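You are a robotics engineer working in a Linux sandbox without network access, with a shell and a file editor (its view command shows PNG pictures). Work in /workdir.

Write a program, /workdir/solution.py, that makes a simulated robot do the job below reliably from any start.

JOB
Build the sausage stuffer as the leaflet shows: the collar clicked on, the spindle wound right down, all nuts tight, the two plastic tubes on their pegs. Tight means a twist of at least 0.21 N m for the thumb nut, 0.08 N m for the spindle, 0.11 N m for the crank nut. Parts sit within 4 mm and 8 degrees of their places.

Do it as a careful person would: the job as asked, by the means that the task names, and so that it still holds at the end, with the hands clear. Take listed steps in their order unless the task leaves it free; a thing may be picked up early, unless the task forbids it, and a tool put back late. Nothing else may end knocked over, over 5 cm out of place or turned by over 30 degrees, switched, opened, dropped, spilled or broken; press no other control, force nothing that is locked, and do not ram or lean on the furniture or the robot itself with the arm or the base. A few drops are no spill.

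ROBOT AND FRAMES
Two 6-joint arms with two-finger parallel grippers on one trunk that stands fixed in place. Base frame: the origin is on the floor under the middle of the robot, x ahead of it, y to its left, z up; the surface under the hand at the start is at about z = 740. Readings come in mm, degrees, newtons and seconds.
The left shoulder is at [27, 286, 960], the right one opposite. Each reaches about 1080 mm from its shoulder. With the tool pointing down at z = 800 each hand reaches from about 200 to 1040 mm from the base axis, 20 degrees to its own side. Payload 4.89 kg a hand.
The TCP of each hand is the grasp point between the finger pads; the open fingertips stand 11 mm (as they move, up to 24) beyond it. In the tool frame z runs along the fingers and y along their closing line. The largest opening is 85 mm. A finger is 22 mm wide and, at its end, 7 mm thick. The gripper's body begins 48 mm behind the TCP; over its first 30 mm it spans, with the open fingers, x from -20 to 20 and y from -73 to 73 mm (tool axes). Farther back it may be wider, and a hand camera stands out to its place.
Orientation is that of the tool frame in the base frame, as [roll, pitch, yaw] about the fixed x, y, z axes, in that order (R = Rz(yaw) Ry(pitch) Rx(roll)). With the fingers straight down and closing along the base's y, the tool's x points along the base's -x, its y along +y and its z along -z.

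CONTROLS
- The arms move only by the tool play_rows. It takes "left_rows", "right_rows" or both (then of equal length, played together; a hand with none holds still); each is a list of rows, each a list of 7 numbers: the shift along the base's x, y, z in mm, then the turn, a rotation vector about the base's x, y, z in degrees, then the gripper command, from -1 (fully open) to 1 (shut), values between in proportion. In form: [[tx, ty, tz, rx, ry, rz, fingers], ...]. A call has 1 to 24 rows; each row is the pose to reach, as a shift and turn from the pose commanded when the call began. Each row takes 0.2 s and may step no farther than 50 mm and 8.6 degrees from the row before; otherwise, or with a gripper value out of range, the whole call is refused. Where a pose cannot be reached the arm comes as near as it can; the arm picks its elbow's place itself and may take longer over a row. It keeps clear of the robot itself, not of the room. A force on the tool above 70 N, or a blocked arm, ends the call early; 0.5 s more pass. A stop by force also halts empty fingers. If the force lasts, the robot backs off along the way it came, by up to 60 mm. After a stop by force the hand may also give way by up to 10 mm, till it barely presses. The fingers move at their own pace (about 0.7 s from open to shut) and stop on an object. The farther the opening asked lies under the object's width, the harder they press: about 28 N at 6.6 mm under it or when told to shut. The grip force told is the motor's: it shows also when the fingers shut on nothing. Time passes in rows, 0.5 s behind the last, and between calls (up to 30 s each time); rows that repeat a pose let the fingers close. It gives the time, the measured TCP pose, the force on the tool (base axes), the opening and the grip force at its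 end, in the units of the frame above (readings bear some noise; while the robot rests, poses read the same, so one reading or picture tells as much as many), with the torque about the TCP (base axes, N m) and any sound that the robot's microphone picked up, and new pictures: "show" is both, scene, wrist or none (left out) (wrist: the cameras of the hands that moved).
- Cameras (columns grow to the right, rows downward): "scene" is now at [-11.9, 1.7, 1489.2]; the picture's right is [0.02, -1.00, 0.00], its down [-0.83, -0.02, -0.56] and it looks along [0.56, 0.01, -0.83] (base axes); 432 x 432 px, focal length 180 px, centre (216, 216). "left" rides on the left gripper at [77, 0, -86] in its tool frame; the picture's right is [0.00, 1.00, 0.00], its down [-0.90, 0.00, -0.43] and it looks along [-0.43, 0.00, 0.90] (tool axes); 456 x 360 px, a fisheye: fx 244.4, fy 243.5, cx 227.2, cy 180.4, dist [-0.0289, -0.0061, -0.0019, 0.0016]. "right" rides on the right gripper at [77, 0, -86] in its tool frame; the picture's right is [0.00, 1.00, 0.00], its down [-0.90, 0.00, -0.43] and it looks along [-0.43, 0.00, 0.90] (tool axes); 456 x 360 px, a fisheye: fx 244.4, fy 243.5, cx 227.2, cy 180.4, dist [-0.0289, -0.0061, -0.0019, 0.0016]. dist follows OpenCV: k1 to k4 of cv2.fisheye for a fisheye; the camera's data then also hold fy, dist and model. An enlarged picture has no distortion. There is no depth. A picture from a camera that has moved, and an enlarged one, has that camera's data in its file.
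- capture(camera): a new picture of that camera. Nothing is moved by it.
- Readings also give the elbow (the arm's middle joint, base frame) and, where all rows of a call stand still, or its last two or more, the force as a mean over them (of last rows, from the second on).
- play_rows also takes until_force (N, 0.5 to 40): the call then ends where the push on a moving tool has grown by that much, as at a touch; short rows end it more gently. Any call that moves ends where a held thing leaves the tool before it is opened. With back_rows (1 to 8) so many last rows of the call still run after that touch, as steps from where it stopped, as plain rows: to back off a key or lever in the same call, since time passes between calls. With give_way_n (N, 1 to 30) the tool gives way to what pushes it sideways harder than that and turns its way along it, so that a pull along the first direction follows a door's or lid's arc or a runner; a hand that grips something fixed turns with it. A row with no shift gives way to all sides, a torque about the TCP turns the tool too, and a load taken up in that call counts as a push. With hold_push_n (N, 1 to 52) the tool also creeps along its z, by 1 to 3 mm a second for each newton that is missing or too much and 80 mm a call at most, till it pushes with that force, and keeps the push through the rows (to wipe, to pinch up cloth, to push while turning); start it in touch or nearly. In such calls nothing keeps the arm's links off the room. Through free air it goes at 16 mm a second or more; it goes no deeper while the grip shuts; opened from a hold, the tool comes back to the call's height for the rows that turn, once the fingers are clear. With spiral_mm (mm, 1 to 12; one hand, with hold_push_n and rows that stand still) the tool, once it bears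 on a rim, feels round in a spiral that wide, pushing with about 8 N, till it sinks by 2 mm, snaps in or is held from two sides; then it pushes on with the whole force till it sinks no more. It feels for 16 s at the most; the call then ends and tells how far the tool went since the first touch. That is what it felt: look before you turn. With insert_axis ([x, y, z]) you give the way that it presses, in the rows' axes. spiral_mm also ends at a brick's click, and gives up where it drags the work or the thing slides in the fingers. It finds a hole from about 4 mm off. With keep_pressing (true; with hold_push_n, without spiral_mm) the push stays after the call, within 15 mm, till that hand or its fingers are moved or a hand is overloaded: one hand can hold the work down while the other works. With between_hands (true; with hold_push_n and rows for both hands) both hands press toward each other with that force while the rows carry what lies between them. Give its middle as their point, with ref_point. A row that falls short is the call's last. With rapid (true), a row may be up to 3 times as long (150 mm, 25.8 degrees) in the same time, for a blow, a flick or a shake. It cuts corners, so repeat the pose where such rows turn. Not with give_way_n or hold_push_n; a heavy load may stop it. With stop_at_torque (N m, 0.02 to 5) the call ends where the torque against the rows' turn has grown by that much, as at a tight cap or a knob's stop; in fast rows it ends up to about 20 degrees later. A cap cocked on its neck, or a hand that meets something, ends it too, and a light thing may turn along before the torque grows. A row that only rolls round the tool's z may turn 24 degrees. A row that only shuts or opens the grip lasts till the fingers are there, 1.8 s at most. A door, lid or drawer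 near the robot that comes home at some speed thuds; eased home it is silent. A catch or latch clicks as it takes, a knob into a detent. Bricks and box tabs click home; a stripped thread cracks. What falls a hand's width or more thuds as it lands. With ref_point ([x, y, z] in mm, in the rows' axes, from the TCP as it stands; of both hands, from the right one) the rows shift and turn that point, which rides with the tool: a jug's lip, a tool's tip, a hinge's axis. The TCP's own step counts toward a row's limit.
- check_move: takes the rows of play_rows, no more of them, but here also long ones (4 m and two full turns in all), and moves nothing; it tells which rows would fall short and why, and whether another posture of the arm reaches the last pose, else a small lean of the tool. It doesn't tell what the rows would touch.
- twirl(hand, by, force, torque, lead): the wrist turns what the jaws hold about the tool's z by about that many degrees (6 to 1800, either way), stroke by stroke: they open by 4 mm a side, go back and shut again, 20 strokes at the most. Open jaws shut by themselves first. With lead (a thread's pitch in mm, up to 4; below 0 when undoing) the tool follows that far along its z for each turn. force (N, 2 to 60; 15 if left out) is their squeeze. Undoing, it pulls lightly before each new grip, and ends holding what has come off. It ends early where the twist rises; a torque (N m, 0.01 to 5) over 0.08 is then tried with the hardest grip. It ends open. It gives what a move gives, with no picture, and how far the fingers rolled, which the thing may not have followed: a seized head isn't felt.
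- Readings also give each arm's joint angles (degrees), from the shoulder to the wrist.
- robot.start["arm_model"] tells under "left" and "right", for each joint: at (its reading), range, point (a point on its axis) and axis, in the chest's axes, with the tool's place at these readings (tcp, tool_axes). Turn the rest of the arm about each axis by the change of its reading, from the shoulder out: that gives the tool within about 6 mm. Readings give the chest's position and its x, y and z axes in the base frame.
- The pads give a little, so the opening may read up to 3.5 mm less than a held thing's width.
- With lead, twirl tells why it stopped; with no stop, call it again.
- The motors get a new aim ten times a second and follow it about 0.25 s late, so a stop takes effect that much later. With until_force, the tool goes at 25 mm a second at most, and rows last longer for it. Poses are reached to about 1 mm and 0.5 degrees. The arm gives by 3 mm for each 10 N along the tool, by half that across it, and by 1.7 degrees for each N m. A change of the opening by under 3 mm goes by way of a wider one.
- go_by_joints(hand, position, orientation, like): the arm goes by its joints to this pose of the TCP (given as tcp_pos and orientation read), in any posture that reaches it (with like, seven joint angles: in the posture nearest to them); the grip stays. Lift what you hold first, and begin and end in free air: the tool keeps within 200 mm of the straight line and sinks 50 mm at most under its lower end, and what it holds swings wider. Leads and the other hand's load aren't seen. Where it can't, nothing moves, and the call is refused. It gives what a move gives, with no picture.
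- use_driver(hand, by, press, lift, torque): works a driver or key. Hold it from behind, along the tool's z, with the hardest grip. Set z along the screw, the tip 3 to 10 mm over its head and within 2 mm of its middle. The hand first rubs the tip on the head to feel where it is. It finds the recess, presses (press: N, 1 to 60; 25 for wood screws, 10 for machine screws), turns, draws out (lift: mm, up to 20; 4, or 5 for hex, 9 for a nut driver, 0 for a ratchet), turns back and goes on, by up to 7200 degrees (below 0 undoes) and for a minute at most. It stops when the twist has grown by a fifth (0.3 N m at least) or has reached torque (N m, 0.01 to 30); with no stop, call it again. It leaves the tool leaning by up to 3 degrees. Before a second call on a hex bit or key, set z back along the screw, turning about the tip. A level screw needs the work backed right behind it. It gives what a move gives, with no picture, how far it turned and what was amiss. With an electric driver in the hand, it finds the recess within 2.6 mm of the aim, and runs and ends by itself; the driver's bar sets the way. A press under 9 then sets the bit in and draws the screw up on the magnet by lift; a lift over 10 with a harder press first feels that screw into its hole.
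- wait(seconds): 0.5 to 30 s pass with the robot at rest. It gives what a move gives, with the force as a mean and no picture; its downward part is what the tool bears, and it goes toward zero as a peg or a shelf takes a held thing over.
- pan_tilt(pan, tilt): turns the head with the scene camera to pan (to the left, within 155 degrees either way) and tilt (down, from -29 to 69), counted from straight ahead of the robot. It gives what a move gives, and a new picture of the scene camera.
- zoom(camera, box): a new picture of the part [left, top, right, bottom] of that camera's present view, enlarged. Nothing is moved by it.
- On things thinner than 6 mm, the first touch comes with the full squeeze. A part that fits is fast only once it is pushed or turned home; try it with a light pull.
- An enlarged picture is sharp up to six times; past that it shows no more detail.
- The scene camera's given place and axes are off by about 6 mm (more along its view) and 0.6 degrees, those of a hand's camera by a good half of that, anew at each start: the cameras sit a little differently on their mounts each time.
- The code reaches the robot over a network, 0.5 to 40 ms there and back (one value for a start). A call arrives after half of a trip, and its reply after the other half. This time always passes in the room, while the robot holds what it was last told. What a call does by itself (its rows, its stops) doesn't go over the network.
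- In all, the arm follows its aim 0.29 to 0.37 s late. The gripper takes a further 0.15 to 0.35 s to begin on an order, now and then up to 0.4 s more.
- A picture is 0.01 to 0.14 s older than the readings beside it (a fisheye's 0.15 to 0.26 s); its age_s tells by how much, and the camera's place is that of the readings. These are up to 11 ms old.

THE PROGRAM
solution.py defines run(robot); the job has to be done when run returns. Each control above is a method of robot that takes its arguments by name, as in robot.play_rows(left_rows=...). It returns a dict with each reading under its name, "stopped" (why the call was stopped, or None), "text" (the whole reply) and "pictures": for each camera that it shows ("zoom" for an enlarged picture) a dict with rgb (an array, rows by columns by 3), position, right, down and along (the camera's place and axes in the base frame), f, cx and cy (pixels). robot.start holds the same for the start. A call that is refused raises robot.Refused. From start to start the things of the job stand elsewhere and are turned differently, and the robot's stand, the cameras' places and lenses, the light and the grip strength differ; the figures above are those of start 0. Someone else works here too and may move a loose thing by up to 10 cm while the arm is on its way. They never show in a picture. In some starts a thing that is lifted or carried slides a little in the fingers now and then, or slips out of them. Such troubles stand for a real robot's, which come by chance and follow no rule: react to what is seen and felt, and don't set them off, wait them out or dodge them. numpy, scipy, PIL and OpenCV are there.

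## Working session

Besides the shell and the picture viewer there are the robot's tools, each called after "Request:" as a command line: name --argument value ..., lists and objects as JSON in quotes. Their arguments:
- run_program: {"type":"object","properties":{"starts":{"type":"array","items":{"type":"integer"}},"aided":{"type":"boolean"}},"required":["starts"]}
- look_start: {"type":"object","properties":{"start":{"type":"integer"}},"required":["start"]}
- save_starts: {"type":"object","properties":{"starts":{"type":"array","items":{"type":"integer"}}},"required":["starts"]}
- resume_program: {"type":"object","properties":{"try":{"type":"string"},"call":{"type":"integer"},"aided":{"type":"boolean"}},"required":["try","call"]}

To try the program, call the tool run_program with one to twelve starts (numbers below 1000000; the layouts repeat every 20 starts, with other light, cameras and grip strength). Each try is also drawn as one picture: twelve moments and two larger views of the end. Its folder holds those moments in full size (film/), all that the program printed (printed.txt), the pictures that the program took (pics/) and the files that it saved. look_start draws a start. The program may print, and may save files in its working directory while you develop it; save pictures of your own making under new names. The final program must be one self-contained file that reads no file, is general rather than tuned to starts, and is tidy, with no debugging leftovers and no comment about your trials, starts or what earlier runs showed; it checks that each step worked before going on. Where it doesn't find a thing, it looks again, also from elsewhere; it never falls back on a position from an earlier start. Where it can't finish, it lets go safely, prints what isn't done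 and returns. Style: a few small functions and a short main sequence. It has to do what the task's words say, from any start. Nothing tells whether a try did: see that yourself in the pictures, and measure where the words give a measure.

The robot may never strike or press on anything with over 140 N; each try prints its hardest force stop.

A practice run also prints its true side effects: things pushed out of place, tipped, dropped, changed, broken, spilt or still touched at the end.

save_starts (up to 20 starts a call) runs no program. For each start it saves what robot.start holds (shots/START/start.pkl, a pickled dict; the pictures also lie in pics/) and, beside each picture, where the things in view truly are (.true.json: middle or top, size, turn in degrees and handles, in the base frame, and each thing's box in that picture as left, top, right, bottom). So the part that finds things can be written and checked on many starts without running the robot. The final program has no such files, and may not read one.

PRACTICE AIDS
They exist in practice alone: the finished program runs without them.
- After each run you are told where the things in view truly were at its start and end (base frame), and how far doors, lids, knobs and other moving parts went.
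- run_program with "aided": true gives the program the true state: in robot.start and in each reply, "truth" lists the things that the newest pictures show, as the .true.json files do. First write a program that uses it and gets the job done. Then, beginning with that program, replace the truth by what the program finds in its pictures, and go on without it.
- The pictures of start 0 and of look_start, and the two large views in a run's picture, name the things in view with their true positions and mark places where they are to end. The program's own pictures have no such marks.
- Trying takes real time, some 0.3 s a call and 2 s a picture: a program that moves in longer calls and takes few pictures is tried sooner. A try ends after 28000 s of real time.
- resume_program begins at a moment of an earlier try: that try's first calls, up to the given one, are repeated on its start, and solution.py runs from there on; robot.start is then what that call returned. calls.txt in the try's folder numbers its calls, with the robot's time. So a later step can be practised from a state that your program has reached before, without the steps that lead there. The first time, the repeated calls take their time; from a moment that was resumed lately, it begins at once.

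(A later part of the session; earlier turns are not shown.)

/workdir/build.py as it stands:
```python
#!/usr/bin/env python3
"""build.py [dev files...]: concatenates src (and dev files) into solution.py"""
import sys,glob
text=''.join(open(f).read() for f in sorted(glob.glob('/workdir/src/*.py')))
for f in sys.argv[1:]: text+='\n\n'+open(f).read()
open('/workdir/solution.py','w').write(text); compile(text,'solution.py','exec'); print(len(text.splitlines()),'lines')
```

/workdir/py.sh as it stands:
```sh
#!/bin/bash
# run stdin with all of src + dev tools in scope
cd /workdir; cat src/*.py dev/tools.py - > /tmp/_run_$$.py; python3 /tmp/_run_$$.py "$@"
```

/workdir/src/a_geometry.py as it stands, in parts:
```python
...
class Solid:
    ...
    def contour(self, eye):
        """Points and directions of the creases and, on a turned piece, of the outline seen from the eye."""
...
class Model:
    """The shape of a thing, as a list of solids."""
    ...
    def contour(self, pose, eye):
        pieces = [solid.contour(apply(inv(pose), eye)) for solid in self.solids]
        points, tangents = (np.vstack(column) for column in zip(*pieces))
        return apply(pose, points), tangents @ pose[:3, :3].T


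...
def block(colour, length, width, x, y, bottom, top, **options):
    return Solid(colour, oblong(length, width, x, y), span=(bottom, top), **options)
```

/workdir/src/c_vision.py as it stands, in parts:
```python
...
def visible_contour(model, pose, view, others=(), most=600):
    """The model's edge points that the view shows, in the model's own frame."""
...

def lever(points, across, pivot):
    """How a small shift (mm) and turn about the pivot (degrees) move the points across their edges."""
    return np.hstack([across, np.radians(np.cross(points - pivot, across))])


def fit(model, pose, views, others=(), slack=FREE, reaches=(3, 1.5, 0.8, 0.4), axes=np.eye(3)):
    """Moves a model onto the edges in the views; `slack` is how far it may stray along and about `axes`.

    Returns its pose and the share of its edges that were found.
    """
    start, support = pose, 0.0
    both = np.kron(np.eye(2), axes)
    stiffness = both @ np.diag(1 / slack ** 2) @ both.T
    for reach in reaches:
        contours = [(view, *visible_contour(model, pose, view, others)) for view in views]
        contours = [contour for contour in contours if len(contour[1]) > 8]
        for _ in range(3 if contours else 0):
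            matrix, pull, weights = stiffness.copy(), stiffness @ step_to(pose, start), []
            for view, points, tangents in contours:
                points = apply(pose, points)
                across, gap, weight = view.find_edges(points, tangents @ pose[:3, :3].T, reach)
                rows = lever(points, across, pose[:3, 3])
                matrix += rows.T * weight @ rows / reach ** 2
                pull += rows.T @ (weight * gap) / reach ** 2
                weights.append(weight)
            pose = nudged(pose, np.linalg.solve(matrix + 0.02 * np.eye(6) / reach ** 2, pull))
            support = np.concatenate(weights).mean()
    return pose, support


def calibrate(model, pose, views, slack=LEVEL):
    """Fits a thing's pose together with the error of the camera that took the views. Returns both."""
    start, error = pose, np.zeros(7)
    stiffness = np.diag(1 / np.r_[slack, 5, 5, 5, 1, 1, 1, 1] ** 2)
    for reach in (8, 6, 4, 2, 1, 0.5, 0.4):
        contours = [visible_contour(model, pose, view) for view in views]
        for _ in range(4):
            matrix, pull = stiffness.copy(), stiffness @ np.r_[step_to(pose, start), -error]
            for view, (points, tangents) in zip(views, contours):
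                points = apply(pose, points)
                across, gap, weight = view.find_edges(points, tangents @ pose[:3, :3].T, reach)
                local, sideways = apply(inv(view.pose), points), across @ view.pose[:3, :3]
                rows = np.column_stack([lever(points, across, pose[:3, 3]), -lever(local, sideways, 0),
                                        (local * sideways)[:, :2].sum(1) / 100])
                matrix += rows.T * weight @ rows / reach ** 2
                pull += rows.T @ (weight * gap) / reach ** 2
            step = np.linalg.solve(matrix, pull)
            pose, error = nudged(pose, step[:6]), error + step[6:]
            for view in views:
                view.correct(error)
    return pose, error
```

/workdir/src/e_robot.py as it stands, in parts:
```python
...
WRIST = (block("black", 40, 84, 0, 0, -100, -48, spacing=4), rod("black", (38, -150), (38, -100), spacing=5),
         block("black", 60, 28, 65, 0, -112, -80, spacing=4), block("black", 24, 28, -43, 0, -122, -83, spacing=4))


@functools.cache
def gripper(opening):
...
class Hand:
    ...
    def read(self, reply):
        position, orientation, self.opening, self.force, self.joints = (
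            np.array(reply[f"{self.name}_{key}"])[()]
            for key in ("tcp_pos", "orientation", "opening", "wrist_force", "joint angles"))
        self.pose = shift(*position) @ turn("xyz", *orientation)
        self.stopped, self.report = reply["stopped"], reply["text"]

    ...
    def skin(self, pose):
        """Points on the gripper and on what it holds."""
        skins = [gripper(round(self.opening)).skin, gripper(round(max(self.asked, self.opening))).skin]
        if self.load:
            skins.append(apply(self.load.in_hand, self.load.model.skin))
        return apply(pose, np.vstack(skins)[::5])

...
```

Request:
run_program --starts '[100,101,102,103,104,105,106,107,108,109,110,111]' --aided true

```text
start 100: the program crashed; ended at 26 s after 15 calls; force stops 0; side effects: none; picture: runs/012_start100/film.png
truly, at the start (base frame, mm): stuffer base middle [439.0, -39.0, 825.0], turned -96.0 degrees; stuffer barrel middle [532.0, 164.0, 790.0], turned -88.0 degrees; steel tube middle [343.0, 129.0, 766.0], turned -88.0 degrees; locking fork middle [453.0, 152.0, 777.0], turned -88.0 degrees; piston middle [541.0, 314.0, 794.0], turned -88.0 degrees; piston seal middle [303.0, 346.0, 757.0], turned -139.0 degrees; seal plate middle [425.0, 296.0, 765.0], turned -78.0 degrees; stuffer bridge middle [530.0, -369.0, 757.0], turned -95.0 degrees; spacer middle [560.0, -200.0, 810.0], turned -90.0 degrees; washer middle [415.0, -200.0, 757.0], turned -90.0 degrees; white tube middle [660.0, -332.0, 752.0], turned -100.0 degrees; spacer middle [560.0, -255.0, 810.0], turned -90.0 degrees; washer middle [415.0, -255.0, 757.0], turned -90.0 degrees; black tube middle [676.0, -355.0, 782.0], turned 170.0 degrees; crank middle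 [443.0, -352.0, 775.0], turned -117.0 degrees; stem collar middle [295.0, 246.0, 755.0], turned -55.0 degrees
truly, at the end (base frame, mm): stuffer base middle [439.0, -39.0, 825.0], turned -96.0 degrees; stuffer barrel middle [532.0, 164.0, 790.0], turned -88.0 degrees; steel tube middle [343.0, 129.0, 766.0], turned -88.0 degrees; locking fork middle [453.0, 152.0, 777.0], turned -88.0 degrees; piston middle [541.0, 314.0, 794.0], turned -88.0 degrees; piston seal middle [303.0, 346.0, 757.0], turned -139.0 degrees; seal plate middle [425.0, 296.0, 765.0], turned -78.0 degrees; stuffer bridge middle [530.0, -369.0, 757.0], turned -95.0 degrees; spacer middle [560.0, -200.0, 810.0], turned -90.0 degrees; washer middle [415.0, -200.0, 757.0], turned -90.0 degrees; white tube middle [660.0, -332.0, 752.0], turned -100.0 degrees; spacer middle [560.0, -255.0, 810.0], turned -90.0 degrees; washer middle [415.0, -255.0, 757.0], turned -90.0 degrees; black tube middle [676.0, -355.0, 782.0], turned 170.0 degrees; crank middle [443.0, -352.0, 775.0], turned -117.0 degrees; stem collar middle [295.0, 246.0, 755.0], turned -55.0 degrees
solution.py:325: RuntimeWarning: Mean of empty slice.
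  reach = max(reach / scale.mean(), 1.2)
  ret = ret.dtype.type(ret / rcount)
Traceback (most recent call last):
  File "solution.py", line 629, in run
    pose,h.error=calibrate(BASE,base,vs); out[h.name]=dict(cal=[v.picture for v in vs],error=h.error,base=pose)
                 ~~~~~~~~~^^^^^^^^^^^^^^
  File "solution.py", line 391, in calibrate
    across, gap, weight = view.find_edges(points, tangents @ pose[:3, :3].T, reach)
                          ~~~~~~~~~~~~~~~^^^^^^^^^^^^^^^^^^^^^^^^^^^^^^^^^^^^^^^^^^
  File "solution.py", line 326, in find_edges
    offsets = np.arange(-int(2.2 * reach) - 2, int(2.2 * reach) + 3)
                         ~~~^^^^^^^^^^^^^
ValueError: cannot convert float NaN to integer

start 101: the program crashed; ended at 28 s after 16 calls; force stops 0; side effects: none; picture: runs/012_start101/film.png
truly, at the start (base frame, mm): stuffer base middle [664.0, -137.0, 825.0], turned -87.0 degrees; stuffer barrel middle [722.0, 65.0, 790.0], turned -87.0 degrees; steel tube middle [535.0, 26.0, 766.0], turned -87.0 degrees; locking fork middle [644.0, 51.0, 777.0], turned -87.0 degrees; piston middle [728.0, 216.0, 794.0], turned -87.0 degrees; piston seal middle [512.0, 227.0, 760.0], turned 85.0 degrees; seal plate middle [624.0, 210.0, 765.0], turned -87.0 degrees; stuffer bridge middle [685.0, -370.0, 765.0], turned -90.0 degrees; spacer middle [760.0, -300.0, 810.0], turned -90.0 degrees; washer middle [615.0, -300.0, 757.0], turned -90.0 degrees; white tube middle [761.0, -410.0, 790.0], turned 40.0 degrees; spacer middle [760.0, -355.0, 810.0], turned -90.0 degrees; washer middle [615.0, -355.0, 757.0], turned -90.0 degrees; black tube middle [729.0, -495.0, 790.0], turned -14.0 degrees; crank middle [837.0, -530.0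, 763.0], turned 100.0 degrees; stem collar middle [476.0, 86.0, 755.0], turned -15.0 degrees
truly, at the end (base frame, mm): stuffer base middle [664.0, -137.0, 825.0], turned -87.0 degrees; stuffer barrel middle [722.0, 65.0, 790.0], turned -87.0 degrees; steel tube middle [535.0, 26.0, 766.0], turned -87.0 degrees; locking fork middle [644.0, 51.0, 777.0], turned -87.0 degrees; piston middle [728.0, 216.0, 794.0], turned -87.0 degrees; piston seal middle [512.0, 227.0, 760.0], turned 85.0 degrees; seal plate middle [624.0, 210.0, 765.0], turned -87.0 degrees; stuffer bridge middle [685.0, -370.0, 765.0], turned -90.0 degrees; spacer middle [760.0, -300.0, 810.0], turned -90.0 degrees; washer middle [615.0, -300.0, 757.0], turned -90.0 degrees; white tube middle [761.0, -410.0, 790.0], turned 40.0 degrees; spacer middle [760.0, -355.0, 810.0], turned -90.0 degrees; washer middle [615.0, -355.0, 757.0], turned -90.0 degrees; black tube middle [729.0, -495.0, 790.0], turned -14.0 degrees; crank middle [837.0, -530.0, 763.0], turned 100.0 degrees; stem collar middle [476.0, 86.0, 755.0], turned -15.0 degrees
solution.py:325: RuntimeWarning: Mean of empty slice.
  reach = max(reach / scale.mean(), 1.2)
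  ret = ret.dtype.type(ret / rcount)
Traceback (most recent call last):
  File "solution.py", line 629, in run
    pose,h.error=calibrate(BASE,base,vs); out[h.name]=dict(cal=[v.picture for v in vs],error=h.error,base=pose)
                 ~~~~~~~~~^^^^^^^^^^^^^^
  File "solution.py", line 391, in calibrate
    across, gap, weight = view.find_edges(points, tangents @ pose[:3, :3].T, reach)
                          ~~~~~~~~~~~~~~~^^^^^^^^^^^^^^^^^^^^^^^^^^^^^^^^^^^^^^^^^^
  File "solution.py", line 326, in find_edges
    offsets = np.arange(-int(2.2 * reach) - 2, int(2.2 * reach) + 3)
                         ~~~^^^^^^^^^^^^^
ValueError: cannot convert float NaN to integer

start 102: the program crashed; ended at 27 s after 15 calls; force stops 0; side effects: none; picture: runs/012_start102/film.png
truly, at the start (base frame, mm): stuffer base middle [501.0, -27.0, 825.0], turned -89.0 degrees; stuffer barrel middle [584.0, 170.0, 790.0], turned -90.0 degrees; steel tube middle [394.0, 140.0, 766.0], turned -90.0 degrees; locking fork middle [505.0, 160.0, 777.0], turned -90.0 degrees; piston middle [597.0, 320.0, 794.0], turned -90.0 degrees; piston seal middle [323.0, 316.0, 755.0], turned 103.0 degrees; seal plate middle [493.0, 320.0, 765.0], turned -90.0 degrees; stuffer bridge middle [535.0, -270.0, 765.0], turned -90.0 degrees; spacer middle [610.0, -200.0, 810.0], turned -90.0 degrees; washer middle [465.0, -200.0, 757.0], turned -90.0 degrees; white tube middle [582.0, -392.0, 790.0], turned 9.0 degrees; spacer middle [610.0, -255.0, 810.0], turned -90.0 degrees; washer middle [465.0, -255.0, 757.0], turned -90.0 degrees; black tube middle [644.0, -420.0, 790.0], turned -46.0 degrees; crank middle [547.0, -468.0, 765.0], turned -9.0 degrees; stem collar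 middle [483.0, 247.0, 755.0], turned -50.0 degrees
truly, at the end (base frame, mm): stuffer base middle [501.0, -27.0, 825.0], turned -89.0 degrees; stuffer barrel middle [584.0, 170.0, 790.0], turned -90.0 degrees; steel tube middle [394.0, 140.0, 766.0], turned -90.0 degrees; locking fork middle [505.0, 160.0, 777.0], turned -90.0 degrees; piston middle [597.0, 320.0, 794.0], turned -90.0 degrees; piston seal middle [323.0, 316.0, 755.0], turned 103.0 degrees; seal plate middle [493.0, 320.0, 765.0], turned -90.0 degrees; stuffer bridge middle [535.0, -270.0, 765.0], turned -90.0 degrees; spacer middle [610.0, -200.0, 810.0], turned -90.0 degrees; washer middle [465.0, -200.0, 757.0], turned -90.0 degrees; white tube middle [582.0, -392.0, 790.0], turned 9.0 degrees; spacer middle [610.0, -255.0, 810.0], turned -90.0 degrees; washer middle [465.0, -255.0, 757.0], turned -90.0 degrees; black tube middle [644.0, -420.0, 790.0], turned -46.0 degrees; crank middle [547.0, -468.0, 765.0], turned -9.0 degrees; stem collar middle [483.0, 247.0, 755.0], turned -50.0 degrees
solution.py:325: RuntimeWarning: Mean of empty slice.
  reach = max(reach / scale.mean(), 1.2)
  ret = ret.dtype.type(ret / rcount)
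Traceback (most recent call last):
  File "solution.py", line 629, in run
    pose,h.error=calibrate(BASE,base,vs); out[h.name]=dict(cal=[v.picture for v in vs],error=h.error,base=pose)
                 ~~~~~~~~~^^^^^^^^^^^^^^
  File "solution.py", line 391, in calibrate
    across, gap, weight = view.find_edges(points, tangents @ pose[:3, :3].T, reach)
                          ~~~~~~~~~~~~~~~^^^^^^^^^^^^^^^^^^^^^^^^^^^^^^^^^^^^^^^^^^
  File "solution.py", line 326, in find_edges
    offsets = np.arange(-int(2.2 * reach) - 2, int(2.2 * reach) + 3)
                         ~~~^^^^^^^^^^^^^
ValueError: cannot convert float NaN to integer

start 103: the program crashed; ended at 27 s after 16 calls; force stops 0; side effects: none; picture: runs/012_start103/film.png
truly, at the start (base frame, mm): stuffer base middle [680.0, -180.0, 825.0], turned -90.0 degrees; stuffer barrel middle [716.0, 19.0, 790.0], turned -95.0 degrees; steel tube middle [524.0, 4.0, 766.0], turned -95.0 degrees; locking fork middle [636.0, 15.0, 777.0], turned -95.0 degrees; piston middle [741.0, 167.0, 794.0], turned -95.0 degrees; piston seal middle [511.0, -161.0, 744.0], turned -107.0 degrees; seal plate middle [637.0, 175.0, 765.0], turned -95.0 degrees; stuffer bridge middle [685.0, -420.0, 765.0], turned -90.0 degrees; spacer middle [760.0, -350.0, 810.0], turned -90.0 degrees; washer middle [615.0, -350.0, 757.0], turned -90.0 degrees; white tube middle [792.0, -490.0, 790.0], turned -94.0 degrees; spacer middle [760.0, -405.0, 810.0], turned -90.0 degrees; washer middle [615.0, -405.0, 757.0], turned -90.0 degrees; black tube middle [702.0, -672.0, 782.0], turned 54.0 degrees; crank middle [538.0, -356.0, 771.0], turned -84.0 degrees; stem collar middle [583.0, 61.0, 755.0], turned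 88.0 degrees
truly, at the end (base frame, mm): stuffer base middle [680.0, -180.0, 825.0], turned -90.0 degrees; stuffer barrel middle [716.0, 19.0, 790.0], turned -95.0 degrees; steel tube middle [524.0, 4.0, 766.0], turned -95.0 degrees; locking fork middle [636.0, 15.0, 777.0], turned -95.0 degrees; piston middle [741.0, 167.0, 794.0], turned -95.0 degrees; piston seal middle [511.0, -161.0, 744.0], turned -107.0 degrees; seal plate middle [637.0, 175.0, 765.0], turned -95.0 degrees; stuffer bridge middle [685.0, -420.0, 765.0], turned -90.0 degrees; spacer middle [760.0, -350.0, 810.0], turned -90.0 degrees; washer middle [615.0, -350.0, 757.0], turned -90.0 degrees; white tube middle [792.0, -490.0, 790.0], turned -94.0 degrees; spacer middle [760.0, -405.0, 810.0], turned -90.0 degrees; washer middle [615.0, -405.0, 757.0], turned -90.0 degrees; black tube middle [702.0, -672.0, 782.0], turned 54.0 degrees; crank middle [538.0, -356.0, 771.0], turned -84.0 degrees; stem collar middle [583.0, 61.0, 755.0], turned 88.0 degrees
solution.py:325: RuntimeWarning: Mean of empty slice.
  reach = max(reach / scale.mean(), 1.2)
  ret = ret.dtype.type(ret / rcount)
Traceback (most recent call last):
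  File "solution.py", line 629, in run
    pose,h.error=calibrate(BASE,base,vs); out[h.name]=dict(cal=[v.picture for v in vs],error=h.error,base=pose)
                 ~~~~~~~~~^^^^^^^^^^^^^^
  File "solution.py", line 391, in calibrate
    across, gap, weight = view.find_edges(points, tangents @ pose[:3, :3].T, reach)
                          ~~~~~~~~~~~~~~~^^^^^^^^^^^^^^^^^^^^^^^^^^^^^^^^^^^^^^^^^^
  File "solution.py", line 326, in find_edges
    offsets = np.arange(-int(2.2 * reach) - 2, int(2.2 * reach) + 3)
                         ~~~^^^^^^^^^^^^^
ValueError: cannot convert float NaN to integer

start 104: the program crashed; ended at 27 s after 16 calls; force stops 0; side effects: none; picture: runs/012_start104/film.png
truly, at the start (base frame, mm): stuffer base middle [530.0, -130.0, 825.0], turned -90.0 degrees; stuffer barrel middle [584.0, 67.0, 790.0], turned -90.0 degrees; steel tube middle [395.0, 37.0, 766.0], turned -90.0 degrees; locking fork middle [505.0, 57.0, 777.0], turned -90.0 degrees; piston middle [597.0, 217.0, 794.0], turned -90.0 degrees; piston seal middle [357.0, 146.0, 757.0], turned -171.0 degrees; seal plate middle [493.0, 217.0, 765.0], turned -90.0 degrees; stuffer bridge middle [431.0, -351.0, 757.0], turned -91.0 degrees; spacer middle [610.0, -300.0, 810.0], turned -90.0 degrees; washer middle [465.0, -300.0, 757.0], turned -90.0 degrees; white tube middle [610.0, -440.0, 790.0], turned -90.0 degrees; spacer middle [610.0, -355.0, 810.0], turned -90.0 degrees; washer middle [465.0, -355.0, 757.0], turned -90.0 degrees; black tube middle [643.0, -498.0, 790.0], turned 39.0 degrees; crank middle [381.0, -117.0, 763.0], turned 15.0 degrees; stem collar middle [296.0, 35.0, 747.0], turned 83.0 degrees
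truly, at the end (base frame, mm): stuffer base middle [530.0, -130.0, 825.0], turned -90.0 degrees; stuffer barrel middle [584.0, 67.0, 790.0], turned -90.0 degrees; steel tube middle [395.0, 37.0, 766.0], turned -90.0 degrees; locking fork middle [505.0, 57.0, 777.0], turned -90.0 degrees; piston middle [597.0, 217.0, 794.0], turned -90.0 degrees; piston seal middle [357.0, 146.0, 757.0], turned -171.0 degrees; seal plate middle [493.0, 217.0, 765.0], turned -90.0 degrees; stuffer bridge middle [431.0, -351.0, 757.0], turned -91.0 degrees; spacer middle [610.0, -300.0, 810.0], turned -90.0 degrees; washer middle [465.0, -300.0, 757.0], turned -90.0 degrees; white tube middle [610.0, -440.0, 790.0], turned -90.0 degrees; spacer middle [610.0, -355.0, 810.0], turned -90.0 degrees; washer middle [465.0, -355.0, 757.0], turned -90.0 degrees; black tube middle [643.0, -498.0, 790.0], turned 39.0 degrees; crank middle [381.0, -117.0, 763.0], turned 15.0 degrees; stem collar middle [296.0, 35.0, 747.0], turned 83.0 degrees
solution.py:325: RuntimeWarning: Mean of empty slice.
  reach = max(reach / scale.mean(), 1.2)
  ret = ret.dtype.type(ret / rcount)
Traceback (most recent call last):
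  File "solution.py", line 629, in run
    pose,h.error=calibrate(BASE,base,vs); out[h.name]=dict(cal=[v.picture for v in vs],error=h.error,base=pose)
                 ~~~~~~~~~^^^^^^^^^^^^^^
  File "solution.py", line 391, in calibrate
    across, gap, weight = view.find_edges(points, tangents @ pose[:3, :3].T, reach)
                          ~~~~~~~~~~~~~~~^^^^^^^^^^^^^^^^^^^^^^^^^^^^^^^^^^^^^^^^^^
  File "solution.py", line 326, in find_edges
    offsets = np.arange(-int(2.2 * reach) - 2, int(2.2 * reach) + 3)
                         ~~~^^^^^^^^^^^^^
ValueError: cannot convert float NaN to integer

start 105: the program crashed; ended at 26 s after 15 calls; force stops 0; side effects: none; picture: runs/012_start105/film.png
truly, at the start (base frame, mm): stuffer base middle [592.0, -25.0, 825.0], turned -90.0 degrees; stuffer barrel middle [686.0, 171.0, 790.0], turned -89.0 degrees; steel tube middle [497.0, 139.0, 766.0], turned -89.0 degrees; locking fork middle [608.0, 160.0, 777.0], turned -89.0 degrees; piston middle [698.0, 321.0, 794.0], turned -89.0 degrees; piston seal middle [441.0, 308.0, 758.0], turned 60.0 degrees; seal plate middle [566.0, 357.0, 764.0], turned -169.0 degrees; stuffer bridge middle [591.0, -298.0, 765.0], turned 45.0 degrees; spacer middle [710.0, -200.0, 810.0], turned -90.0 degrees; washer middle [565.0, -200.0, 757.0], turned -90.0 degrees; white tube middle [710.0, -340.0, 790.0], turned -90.0 degrees; spacer middle [710.0, -255.0, 810.0], turned -90.0 degrees; washer middle [565.0, -255.0, 757.0], turned -90.0 degrees; black tube middle [602.0, -506.0, 782.0], turned -1.0 degrees; crank middle [763.0, -435.0, 763.0], turned 88.0 degrees; stem collar middle [401.0, 210.0, 747.0], turned -162.0 degrees
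truly, at the end (base frame, mm): stuffer base middle [592.0, -25.0, 825.0], turned -90.0 degrees; stuffer barrel middle [686.0, 171.0, 790.0], turned -89.0 degrees; steel tube middle [497.0, 139.0, 766.0], turned -89.0 degrees; locking fork middle [608.0, 160.0, 777.0], turned -89.0 degrees; piston middle [698.0, 321.0, 794.0], turned -89.0 degrees; piston seal middle [441.0, 308.0, 758.0], turned 60.0 degrees; seal plate middle [566.0, 357.0, 764.0], turned -169.0 degrees; stuffer bridge middle [591.0, -298.0, 765.0], turned 45.0 degrees; spacer middle [710.0, -200.0, 810.0], turned -90.0 degrees; washer middle [565.0, -200.0, 757.0], turned -90.0 degrees; white tube middle [710.0, -340.0, 790.0], turned -90.0 degrees; spacer middle [710.0, -255.0, 810.0], turned -90.0 degrees; washer middle [565.0, -255.0, 757.0], turned -90.0 degrees; black tube middle [602.0, -506.0, 782.0], turned -1.0 degrees; crank middle [763.0, -435.0, 763.0], turned 88.0 degrees; stem collar middle [401.0, 210.0, 747.0], turned -162.0 degrees
solution.py:325: RuntimeWarning: Mean of empty slice.
  reach = max(reach / scale.mean(), 1.2)
  ret = ret.dtype.type(ret / rcount)
Traceback (most recent call last):
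  File "solution.py", line 629, in run
    pose,h.error=calibrate(BASE,base,vs); out[h.name]=dict(cal=[v.picture for v in vs],error=h.error,base=pose)
                 ~~~~~~~~~^^^^^^^^^^^^^^
  File "solution.py", line 391, in calibrate
    across, gap, weight = view.find_edges(points, tangents @ pose[:3, :3].T, reach)
                          ~~~~~~~~~~~~~~~^^^^^^^^^^^^^^^^^^^^^^^^^^^^^^^^^^^^^^^^^^
  File "solution.py", line 326, in find_edges
    offsets = np.arange(-int(2.2 * reach) - 2, int(2.2 * reach) + 3)
                         ~~~^^^^^^^^^^^^^
ValueError: cannot convert float NaN to integer

start 106: the program crashed; ended at 27 s after 15 calls; force stops 0; side effects: none; picture: runs/012_start106/film.png
truly, at the start (base frame, mm): stuffer base middle [506.0, -63.0, 825.0], turned -89.0 degrees; stuffer barrel middle [580.0, 121.0, 790.0], turned -89.0 degrees; steel tube middle [391.0, 89.0, 766.0], turned -89.0 degrees; locking fork middle [501.0, 110.0, 777.0], turned -89.0 degrees; piston middle [592.0, 271.0, 794.0], turned -89.0 degrees; piston seal middle [329.0, 324.0, 753.0], turned 90.0 degrees; seal plate middle [474.0, 364.0, 754.0], turned 102.0 degrees; stuffer bridge middle [535.0, -320.0, 765.0], turned -90.0 degrees; spacer middle [610.0, -250.0, 810.0], turned -90.0 degrees; washer middle [465.0, -250.0, 757.0], turned -90.0 degrees; white tube middle [564.0, -459.0, 790.0], turned 128.0 degrees; spacer middle [610.0, -305.0, 810.0], turned -90.0 degrees; washer middle [465.0, -305.0, 757.0], turned -90.0 degrees; black tube middle [633.0, -475.0, 790.0], turned -10.0 degrees; crank middle [445.0, -431.0, 779.0], turned 69.0 degrees; stem collar middle [323.0, 219.0, 755.0], turned -97.0 degrees
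truly, at the end (base frame, mm): stuffer base middle [506.0, -63.0, 825.0], turned -89.0 degrees; stuffer barrel middle [580.0, 121.0, 790.0], turned -89.0 degrees; steel tube middle [391.0, 89.0, 766.0], turned -89.0 degrees; locking fork middle [501.0, 110.0, 777.0], turned -89.0 degrees; piston middle [592.0, 271.0, 794.0], turned -89.0 degrees; piston seal middle [329.0, 324.0, 753.0], turned 90.0 degrees; seal plate middle [474.0, 364.0, 754.0], turned 102.0 degrees; stuffer bridge middle [535.0, -320.0, 765.0], turned -90.0 degrees; spacer middle [610.0, -250.0, 810.0], turned -90.0 degrees; washer middle [465.0, -250.0, 757.0], turned -90.0 degrees; white tube middle [564.0, -459.0, 790.0], turned 128.0 degrees; spacer middle [610.0, -305.0, 810.0], turned -90.0 degrees; washer middle [465.0, -305.0, 757.0], turned -90.0 degrees; black tube middle [633.0, -475.0, 790.0], turned -10.0 degrees; crank middle [445.0, -431.0, 779.0], turned 69.0 degrees; stem collar middle [323.0, 219.0, 755.0], turned -97.0 degrees
solution.py:325: RuntimeWarning: Mean of empty slice.
  reach = max(reach / scale.mean(), 1.2)
  ret = ret.dtype.type(ret / rcount)
Traceback (most recent call last):
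  File "solution.py", line 629, in run
    pose,h.error=calibrate(BASE,base,vs); out[h.name]=dict(cal=[v.picture for v in vs],error=h.error,base=pose)
                 ~~~~~~~~~^^^^^^^^^^^^^^
  File "solution.py", line 391, in calibrate
    across, gap, weight = view.find_edges(points, tangents @ pose[:3, :3].T, reach)
                          ~~~~~~~~~~~~~~~^^^^^^^^^^^^^^^^^^^^^^^^^^^^^^^^^^^^^^^^^^
  File "solution.py", line 326, in find_edges
    offsets = np.arange(-int(2.2 * reach) - 2, int(2.2 * reach) + 3)
                         ~~~^^^^^^^^^^^^^
ValueError: cannot convert float NaN to integer

start 107: the program crashed; ended at 25 s after 15 calls; force stops 0; side effects: none; picture: runs/012_start107/film.png
truly, at the start (base frame, mm): stuffer base middle [580.0, 20.0, 825.0], turned -90.0 degrees; stuffer barrel middle [634.0, 220.0, 790.0], turned -90.0 degrees; steel tube middle [444.0, 190.0, 766.0], turned -90.0 degrees; locking fork middle [555.0, 210.0, 777.0], turned -90.0 degrees; piston middle [647.0, 370.0, 794.0], turned -90.0 degrees; piston seal middle [397.0, 429.0, 753.0], turned -137.0 degrees; seal plate middle [543.0, 370.0, 765.0], turned -90.0 degrees; stuffer bridge middle [655.0, -416.0, 749.0], turned -179.0 degrees; spacer middle [660.0, -150.0, 810.0], turned -90.0 degrees; washer middle [515.0, -150.0, 757.0], turned -90.0 degrees; white tube middle [602.0, -288.0, 790.0], turned 139.0 degrees; spacer middle [660.0, -205.0, 810.0], turned -90.0 degrees; washer middle [515.0, -205.0, 757.0], turned -90.0 degrees; black tube middle [690.0, -350.0, 790.0], turned 73.0 degrees; crank middle [754.0, -305.0, 763.0], turned 83.0 degrees; stem collar middle [364.0, 291.0, 751.0], turned -129.0 degrees
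truly, at the end (base frame, mm): stuffer base middle [580.0, 20.0, 825.0], turned -90.0 degrees; stuffer barrel middle [634.0, 220.0, 790.0], turned -90.0 degrees; steel tube middle [444.0, 190.0, 766.0], turned -90.0 degrees; locking fork middle [555.0, 210.0, 777.0], turned -90.0 degrees; piston middle [647.0, 370.0, 794.0], turned -90.0 degrees; piston seal middle [397.0, 429.0, 753.0], turned -137.0 degrees; seal plate middle [543.0, 370.0, 765.0], turned -90.0 degrees; stuffer bridge middle [655.0, -416.0, 749.0], turned -179.0 degrees; spacer middle [660.0, -150.0, 810.0], turned -90.0 degrees; washer middle [515.0, -150.0, 757.0], turned -90.0 degrees; white tube middle [602.0, -288.0, 790.0], turned 139.0 degrees; spacer middle [660.0, -205.0, 810.0], turned -90.0 degrees; washer middle [515.0, -205.0, 757.0], turned -90.0 degrees; black tube middle [690.0, -350.0, 790.0], turned 73.0 degrees; crank middle [754.0, -305.0, 763.0], turned 83.0 degrees; stem collar middle [364.0, 291.0, 751.0], turned -129.0 degrees
solution.py:325: RuntimeWarning: Mean of empty slice.
  reach = max(reach / scale.mean(), 1.2)
  ret = ret.dtype.type(ret / rcount)
Traceback (most recent call last):
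  File "solution.py", line 629, in run
    pose,h.error=calibrate(BASE,base,vs); out[h.name]=dict(cal=[v.picture for v in vs],error=h.error,base=pose)
                 ~~~~~~~~~^^^^^^^^^^^^^^
  File "solution.py", line 391, in calibrate
    across, gap, weight = view.find_edges(points, tangents @ pose[:3, :3].T, reach)
                          ~~~~~~~~~~~~~~~^^^^^^^^^^^^^^^^^^^^^^^^^^^^^^^^^^^^^^^^^^
  File "solution.py", line 326, in find_edges
    offsets = np.arange(-int(2.2 * reach) - 2, int(2.2 * reach) + 3)
                         ~~~^^^^^^^^^^^^^
ValueError: cannot convert float NaN to integer

start 108: the program crashed; ended at 26 s after 15 calls; force stops 0; side effects: none; picture: runs/012_start108/film.png
truly, at the start (base frame, mm): stuffer base middle [530.0, 20.0, 825.0], turned -90.0 degrees; stuffer barrel middle [340.0, 12.0, 782.0], turned -44.0 degrees; steel tube middle [392.0, 206.0, 766.0], turned -91.0 degrees; locking fork middle [503.0, 224.0, 777.0], turned -91.0 degrees; piston middle [597.0, 383.0, 794.0], turned -91.0 degrees; piston seal middle [355.0, 367.0, 756.0], turned -170.0 degrees; seal plate middle [493.0, 384.0, 765.0], turned -91.0 degrees; stuffer bridge middle [539.0, -187.0, 765.0], turned -103.0 degrees; spacer middle [610.0, -150.0, 810.0], turned -90.0 degrees; washer middle [465.0, -150.0, 757.0], turned -90.0 degrees; white tube middle [610.0, -290.0, 790.0], turned -90.0 degrees; spacer middle [610.0, -205.0, 810.0], turned -90.0 degrees; washer middle [465.0, -205.0, 757.0], turned -90.0 degrees; black tube middle [654.0, -476.0, 782.0], turned -2.0 degrees; crank middle [305.0, -371.0, 768.0], turned 68.0 degrees; stem collar middle [474.0, 286.0, 755.0], turned 76.0 degrees
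truly, at the end (base frame, mm): stuffer base middle [530.0, 20.0, 825.0], turned -90.0 degrees; stuffer barrel middle [340.0, 12.0, 782.0], turned -44.0 degrees; steel tube middle [392.0, 206.0, 766.0], turned -91.0 degrees; locking fork middle [503.0, 224.0, 777.0], turned -91.0 degrees; piston middle [597.0, 383.0, 794.0], turned -91.0 degrees; piston seal middle [355.0, 367.0, 756.0], turned -170.0 degrees; seal plate middle [493.0, 384.0, 765.0], turned -91.0 degrees; stuffer bridge middle [539.0, -187.0, 765.0], turned -103.0 degrees; spacer middle [610.0, -150.0, 810.0], turned -90.0 degrees; washer middle [465.0, -150.0, 757.0], turned -90.0 degrees; white tube middle [610.0, -290.0, 790.0], turned -90.0 degrees; spacer middle [610.0, -205.0, 810.0], turned -90.0 degrees; washer middle [465.0, -205.0, 757.0], turned -90.0 degrees; black tube middle [654.0, -476.0, 782.0], turned -2.0 degrees; crank middle [305.0, -371.0, 768.0], turned 68.0 degrees; stem collar middle [474.0, 286.0, 755.0], turned 76.0 degrees
solution.py:325: RuntimeWarning: Mean of empty slice.
  reach = max(reach / scale.mean(), 1.2)
  ret = ret.dtype.type(ret / rcount)
Traceback (most recent call last):
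  File "solution.py", line 629, in run
    pose,h.error=calibrate(BASE,base,vs); out[h.name]=dict(cal=[v.picture for v in vs],error=h.error,base=pose)
                 ~~~~~~~~~^^^^^^^^^^^^^^
  File "solution.py", line 391, in calibrate
    across, gap, weight = view.find_edges(points, tangents @ pose[:3, :3].T, reach)
                          ~~~~~~~~~~~~~~~^^^^^^^^^^^^^^^^^^^^^^^^^^^^^^^^^^^^^^^^^^
  File "solution.py", line 326, in find_edges
    offsets = np.arange(-int(2.2 * reach) - 2, int(2.2 * reach) + 3)
                         ~~~^^^^^^^^^^^^^
ValueError: cannot convert float NaN to integer

start 109: the program crashed; ended at 26 s after 15 calls; force stops 0; side effects: none; picture: runs/012_start109/film.png
truly, at the start (base frame, mm): stuffer base middle [560.0, -17.0, 825.0], turned -94.0 degrees; stuffer barrel middle [626.0, 179.0, 790.0], turned -88.0 degrees; steel tube middle [438.0, 141.0, 766.0], turned -88.0 degrees; locking fork middle [548.0, 165.0, 777.0], turned -88.0 degrees; piston middle [633.0, 329.0, 794.0], turned -88.0 degrees; piston seal middle [404.0, 415.0, 749.0], turned 128.0 degrees; seal plate middle [523.0, 341.0, 764.0], turned 8.0 degrees; stuffer bridge middle [584.0, -232.0, 765.0], turned 95.0 degrees; spacer middle [660.0, -200.0, 810.0], turned -90.0 degrees; washer middle [515.0, -200.0, 757.0], turned -90.0 degrees; white tube middle [628.0, -412.0, 790.0], turned -164.0 degrees; spacer middle [660.0, -255.0, 810.0], turned -90.0 degrees; washer middle [515.0, -255.0, 757.0], turned -90.0 degrees; black tube middle [724.0, -495.0, 751.0], turned 39.0 degrees; crank middle [759.0, -342.0, 763.0], turned 109.0 degrees; stem collar middle [391.0, 238.0, 755.0], turned -75.0 degrees
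truly, at the end (base frame, mm): stuffer base middle [560.0, -17.0, 825.0], turned -94.0 degrees; stuffer barrel middle [626.0, 179.0, 790.0], turned -88.0 degrees; steel tube middle [438.0, 141.0, 766.0], turned -88.0 degrees; locking fork middle [548.0, 165.0, 777.0], turned -88.0 degrees; piston middle [633.0, 329.0, 794.0], turned -88.0 degrees; piston seal middle [404.0, 415.0, 749.0], turned 128.0 degrees; seal plate middle [523.0, 341.0, 764.0], turned 8.0 degrees; stuffer bridge middle [584.0, -232.0, 765.0], turned 95.0 degrees; spacer middle [660.0, -200.0, 810.0], turned -90.0 degrees; washer middle [515.0, -200.0, 757.0], turned -90.0 degrees; white tube middle [628.0, -412.0, 790.0], turned -164.0 degrees; spacer middle [660.0, -255.0, 810.0], turned -90.0 degrees; washer middle [515.0, -255.0, 757.0], turned -90.0 degrees; black tube middle [724.0, -495.0, 751.0], turned 39.0 degrees; crank middle [759.0, -342.0, 763.0], turned 109.0 degrees; stem collar middle [391.0, 238.0, 755.0], turned -75.0 degrees
solution.py:325: RuntimeWarning: Mean of empty slice.
  reach = max(reach / scale.mean(), 1.2)
  ret = ret.dtype.type(ret / rcount)
Traceback (most recent call last):
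  File "solution.py", line 629, in run
    pose,h.error=calibrate(BASE,base,vs); out[h.name]=dict(cal=[v.picture for v in vs],error=h.error,base=pose)
                 ~~~~~~~~~^^^^^^^^^^^^^^
  File "solution.py", line 391, in calibrate
    across, gap, weight = view.find_edges(points, tangents @ pose[:3, :3].T, reach)
                          ~~~~~~~~~~~~~~~^^^^^^^^^^^^^^^^^^^^^^^^^^^^^^^^^^^^^^^^^^
  File "solution.py", line 326, in find_edges
    offsets = np.arange(-int(2.2 * reach) - 2, int(2.2 * reach) + 3)
                         ~~~^^^^^^^^^^^^^
ValueError: cannot convert float NaN to integer

start 110: the program crashed; ended at 27 s after 15 calls; force stops 0; side effects: none; picture: runs/012_start110/film.png
truly, at the start (base frame, mm): stuffer base middle [554.0, -96.0, 825.0], turned -92.0 degrees; stuffer barrel middle [634.0, 120.0, 790.0], turned -90.0 degrees; steel tube middle [444.0, 90.0, 766.0], turned -90.0 degrees; locking fork middle [555.0, 110.0, 777.0], turned -90.0 degrees; piston middle [647.0, 270.0, 794.0], turned -90.0 degrees; piston seal middle [391.0, 355.0, 749.0], turned -154.0 degrees; seal plate middle [543.0, 270.0, 765.0], turned -90.0 degrees; stuffer bridge middle [585.0, -320.0, 765.0], turned -90.0 degrees; spacer middle [660.0, -250.0, 810.0], turned -90.0 degrees; washer middle [515.0, -250.0, 757.0], turned -90.0 degrees; white tube middle [672.0, -359.0, 790.0], turned -139.0 degrees; spacer middle [660.0, -305.0, 810.0], turned -90.0 degrees; washer middle [515.0, -305.0, 757.0], turned -90.0 degrees; black tube middle [673.0, -556.0, 751.0], turned -4.0 degrees; crank middle [478.0, -477.0, 771.0], turned 170.0 degrees; stem collar middle [346.0, 146.0, 747.0], turned -173.0 degrees
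truly, at the end (base frame, mm): stuffer base middle [554.0, -96.0, 825.0], turned -92.0 degrees; stuffer barrel middle [634.0, 120.0, 790.0], turned -90.0 degrees; steel tube middle [444.0, 90.0, 766.0], turned -90.0 degrees; locking fork middle [555.0, 110.0, 777.0], turned -90.0 degrees; piston middle [647.0, 270.0, 794.0], turned -90.0 degrees; piston seal middle [391.0, 355.0, 749.0], turned -154.0 degrees; seal plate middle [543.0, 270.0, 765.0], turned -90.0 degrees; stuffer bridge middle [585.0, -320.0, 765.0], turned -90.0 degrees; spacer middle [660.0, -250.0, 810.0], turned -90.0 degrees; washer middle [515.0, -250.0, 757.0], turned -90.0 degrees; white tube middle [672.0, -359.0, 790.0], turned -139.0 degrees; spacer middle [660.0, -305.0, 810.0], turned -90.0 degrees; washer middle [515.0, -305.0, 757.0], turned -90.0 degrees; black tube middle [673.0, -556.0, 751.0], turned -4.0 degrees; crank middle [478.0, -477.0, 771.0], turned 170.0 degrees; stem collar middle [346.0, 146.0, 747.0], turned -173.0 degrees
solution.py:325: RuntimeWarning: Mean of empty slice.
  reach = max(reach / scale.mean(), 1.2)
  ret = ret.dtype.type(ret / rcount)
Traceback (most recent call last):
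  File "solution.py", line 629, in run
    pose,h.error=calibrate(BASE,base,vs); out[h.name]=dict(cal=[v.picture for v in vs],error=h.error,base=pose)
                 ~~~~~~~~~^^^^^^^^^^^^^^
  File "solution.py", line 391, in calibrate
    across, gap, weight = view.find_edges(points, tangents @ pose[:3, :3].T, reach)
                          ~~~~~~~~~~~~~~~^^^^^^^^^^^^^^^^^^^^^^^^^^^^^^^^^^^^^^^^^^
  File "solution.py", line 326, in find_edges
    offsets = np.arange(-int(2.2 * reach) - 2, int(2.2 * reach) + 3)
                         ~~~^^^^^^^^^^^^^
ValueError: cannot convert float NaN to integer

start 111: the program crashed; ended at 28 s after 16 calls; force stops 0; side effects: none; picture: runs/012_start111/film.png
truly, at the start (base frame, mm): stuffer base middle [640.0, -184.0, 825.0], turned -83.0 degrees; stuffer barrel middle [724.0, 18.0, 790.0], turned -93.0 degrees; steel tube middle [533.0, -3.0, 766.0], turned -93.0 degrees; locking fork middle [645.0, 12.0, 777.0], turned -93.0 degrees; piston middle [745.0, 167.0, 794.0], turned -93.0 degrees; piston seal middle [477.0, 166.0, 754.0], turned 103.0 degrees; seal plate middle [615.0, 268.0, 754.0], turned -96.0 degrees; stuffer bridge middle [711.0, -442.0, 764.0], turned -89.0 degrees; spacer middle [760.0, -350.0, 810.0], turned -90.0 degrees; washer middle [615.0, -350.0, 757.0], turned -90.0 degrees; white tube middle [760.0, -490.0, 790.0], turned -90.0 degrees; spacer middle [760.0, -405.0, 810.0], turned -90.0 degrees; washer middle [615.0, -405.0, 757.0], turned -90.0 degrees; black tube middle [861.0, -599.0, 751.0], turned 104.0 degrees; crank middle [524.0, -488.0, 771.0], turned 97.0 degrees; stem collar middle [576.0, 69.0, 755.0], turned 141.0 degrees
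truly, at the end (base frame, mm): stuffer base middle [640.0, -184.0, 825.0], turned -83.0 degrees; stuffer barrel middle [724.0, 18.0, 790.0], turned -93.0 degrees; steel tube middle [533.0, -3.0, 766.0], turned -93.0 degrees; locking fork middle [645.0, 12.0, 777.0], turned -93.0 degrees; piston middle [745.0, 167.0, 794.0], turned -93.0 degrees; piston seal middle [477.0, 166.0, 754.0], turned 103.0 degrees; seal plate middle [615.0, 268.0, 754.0], turned -96.0 degrees; stuffer bridge middle [711.0, -442.0, 764.0], turned -89.0 degrees; spacer middle [760.0, -350.0, 810.0], turned -90.0 degrees; washer middle [615.0, -350.0, 757.0], turned -90.0 degrees; white tube middle [760.0, -490.0, 790.0], turned -90.0 degrees; spacer middle [760.0, -405.0, 810.0], turned -90.0 degrees; washer middle [615.0, -405.0, 757.0], turned -90.0 degrees; black tube middle [861.0, -599.0, 751.0], turned 104.0 degrees; crank middle [524.0, -488.0, 771.0], turned 97.0 degrees; stem collar middle [576.0, 69.0, 755.0], turned 141.0 degrees
solution.py:325: RuntimeWarning: Mean of empty slice.
  reach = max(reach / scale.mean(), 1.2)
  ret = ret.dtype.type(ret / rcount)
Traceback (most recent call last):
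  File "solution.py", line 629, in run
    pose,h.error=calibrate(BASE,base,vs); out[h.name]=dict(cal=[v.picture for v in vs],error=h.error,base=pose)
                 ~~~~~~~~~^^^^^^^^^^^^^^
  File "solution.py", line 391, in calibrate
    across, gap, weight = view.find_edges(points, tangents @ pose[:3, :3].T, reach)
                          ~~~~~~~~~~~~~~~^^^^^^^^^^^^^^^^^^^^^^^^^^^^^^^^^^^^^^^^^^
  File "solution.py", line 326, in find_edges
    offsets = np.arange(-int(2.2 * reach) - 2, int(2.2 * reach) + 3)
                         ~~~^^^^^^^^^^^^^
ValueError: cannot convert float NaN to integer
```

```bash
cd /workdir; python3 - <<'EOF'
p='src/e_robot.py'; s=open(p).read()
s=s.replace('''         block("black", 60, 28, 65, 0, -112, -80, spacing=4), block("black", 24, 28, -43, 0, -122, -83, spacing=4))
''','''         block("black", 24, 28, -43, 0, -122, -83, spacing=4))
HOUSING = Model(block("black", 60, 28, 65, 0, -112, -80, spacing=4))
''')
s=s.replace("skins = [gripper(round(self.opening)).skin, gripper(round(max(self.asked, self.opening))).skin]","skins = [gripper(round(self.opening)).skin, HOUSING.skin]")
open(p,'w').write(s)
p='src/c_vision.py'; s=open(p).read()
s=s.replace('''        contours = [visible_contour(model, pose, view) for view in views]
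        for _ in range(4):''','''        contours = visible_contours(model, pose, views)
        for _ in range(4):''')
s=s.replace("for view, (points, tangents) in zip(views, contours):","for view, points, tangents in contours:")
s=s.replace('''        contours = [(view, *visible_contour(model, pose, view, others)) for view in views]
        contours = [contour for contour in contours if len(contour[1]) > 8]
''','''        contours = visible_contours(model, pose, views, others)
''')
s=s.replace('''def lever(''','''def visible_contours(model, pose, views, others=()):
    contours = [(view, *visible_contour(model, pose, view, others)) for view in views]
    return [contour for contour in contours if len(contour[1]) > 8]


def lever(''')
open(p,'w').write(s)
EOF
cat > dev/wrap.py <<'EOF'
_run=run
def run(robot):
    import traceback
    np.set_printoptions(precision=1,suppress=True,linewidth=170)
    try: _run(robot)
    except Exception as e:
        tb=traceback.extract_tb(e.__traceback__)
        print('CRASH',repr(e)[:300],[(f.name,f.lineno) for f in tb][-5:])
EOF
python3 build.py dev/e4.py dev/wrap.py
```

```text
650 lines
```

Request:
run_program --starts '[3]' --aided true

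```text
start 3: the program ran to its end; ended at 83 s after 40 calls; force stops 0; side effects: none; picture: runs/013_start3/film.png
truly, at the start (base frame, mm): stuffer base middle [680.0, -180.0, 825.0], turned -90.0 degrees; stuffer barrel middle [716.0, 19.0, 790.0], turned -95.0 degrees; steel tube middle [524.0, 4.0, 766.0], turned -95.0 degrees; locking fork middle [636.0, 15.0, 777.0], turned -95.0 degrees; piston middle [741.0, 167.0, 794.0], turned -95.0 degrees; piston seal middle [511.0, -161.0, 744.0], turned -107.0 degrees; seal plate middle [637.0, 175.0, 765.0], turned -95.0 degrees; stuffer bridge middle [685.0, -420.0, 765.0], turned -90.0 degrees; spacer middle [760.0, -350.0, 810.0], turned -90.0 degrees; washer middle [615.0, -350.0, 757.0], turned -90.0 degrees; white tube middle [792.0, -490.0, 790.0], turned -94.0 degrees; spacer middle [760.0, -405.0, 810.0], turned -90.0 degrees; washer middle [615.0, -405.0, 757.0], turned -90.0 degrees; black tube middle [702.0, -672.0, 782.0], turned 54.0 degrees; crank middle [538.0, -356.0, 771.0], turned -84.0 degrees; stem collar middle [583.0, 61.0, 755.0], turned 88.0 degrees
truly, at the end (base frame, mm): stuffer base middle [680.0, -180.0, 825.0], turned -90.0 degrees; stuffer barrel middle [716.0, 19.0, 790.0], turned -95.0 degrees; steel tube middle [524.0, 4.0, 766.0], turned -95.0 degrees; locking fork middle [636.0, 15.0, 777.0], turned -95.0 degrees; piston middle [741.0, 167.0, 794.0], turned -95.0 degrees; piston seal middle [511.0, -161.0, 744.0], turned -107.0 degrees; seal plate middle [637.0, 175.0, 765.0], turned -95.0 degrees; stuffer bridge middle [685.0, -420.0, 765.0], turned -90.0 degrees; spacer middle [760.0, -350.0, 810.0], turned -90.0 degrees; washer middle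 [615.0, -350.0, 757.0], turned -90.0 degrees; white tube middle [792.0, -490.0, 790.0], turned -94.0 degrees; spacer middle [760.0, -405.0, 810.0], turned -90.0 degrees; washer middle [615.0, -405.0, 757.0], turned -90.0 degrees; black tube middle [702.0, -672.0, 782.0], turned 54.0 degrees; crank middle [538.0, -356.0, 771.0], turned -84.0 degrees; stem collar middle [583.0, 61.0, 755.0], turned 88.0 degrees
left [ 4.27 -1.91 -3.88  0.06 -0.26  0.22 -0.99] [-1.06  0.17 -1.26] 0.72 5
right [ 0.52 -1.37 -3.96 -0.43  0.17  0.26 -0.59] [-0.9  -0.07 -1.45] 0.74 5
```

```bash
cd /workdir; ./py.sh <<'EOF'
d=pickle.load(open('runs/013_start3/data.pkl','rb'))
ims=[p['rgb'] for p in d['scene']]+[p['rgb'] for n in ('left','right') for p in d[n]['survey']]
ims=[cv2.resize(i,(456,456)) for i in ims]
cv2.imwrite('v/a.png',np.vstack([np.hstack(ims[i:i+3]) for i in (0,3,6)])[...,::-1])
EOF
```

```text
(no output)
```

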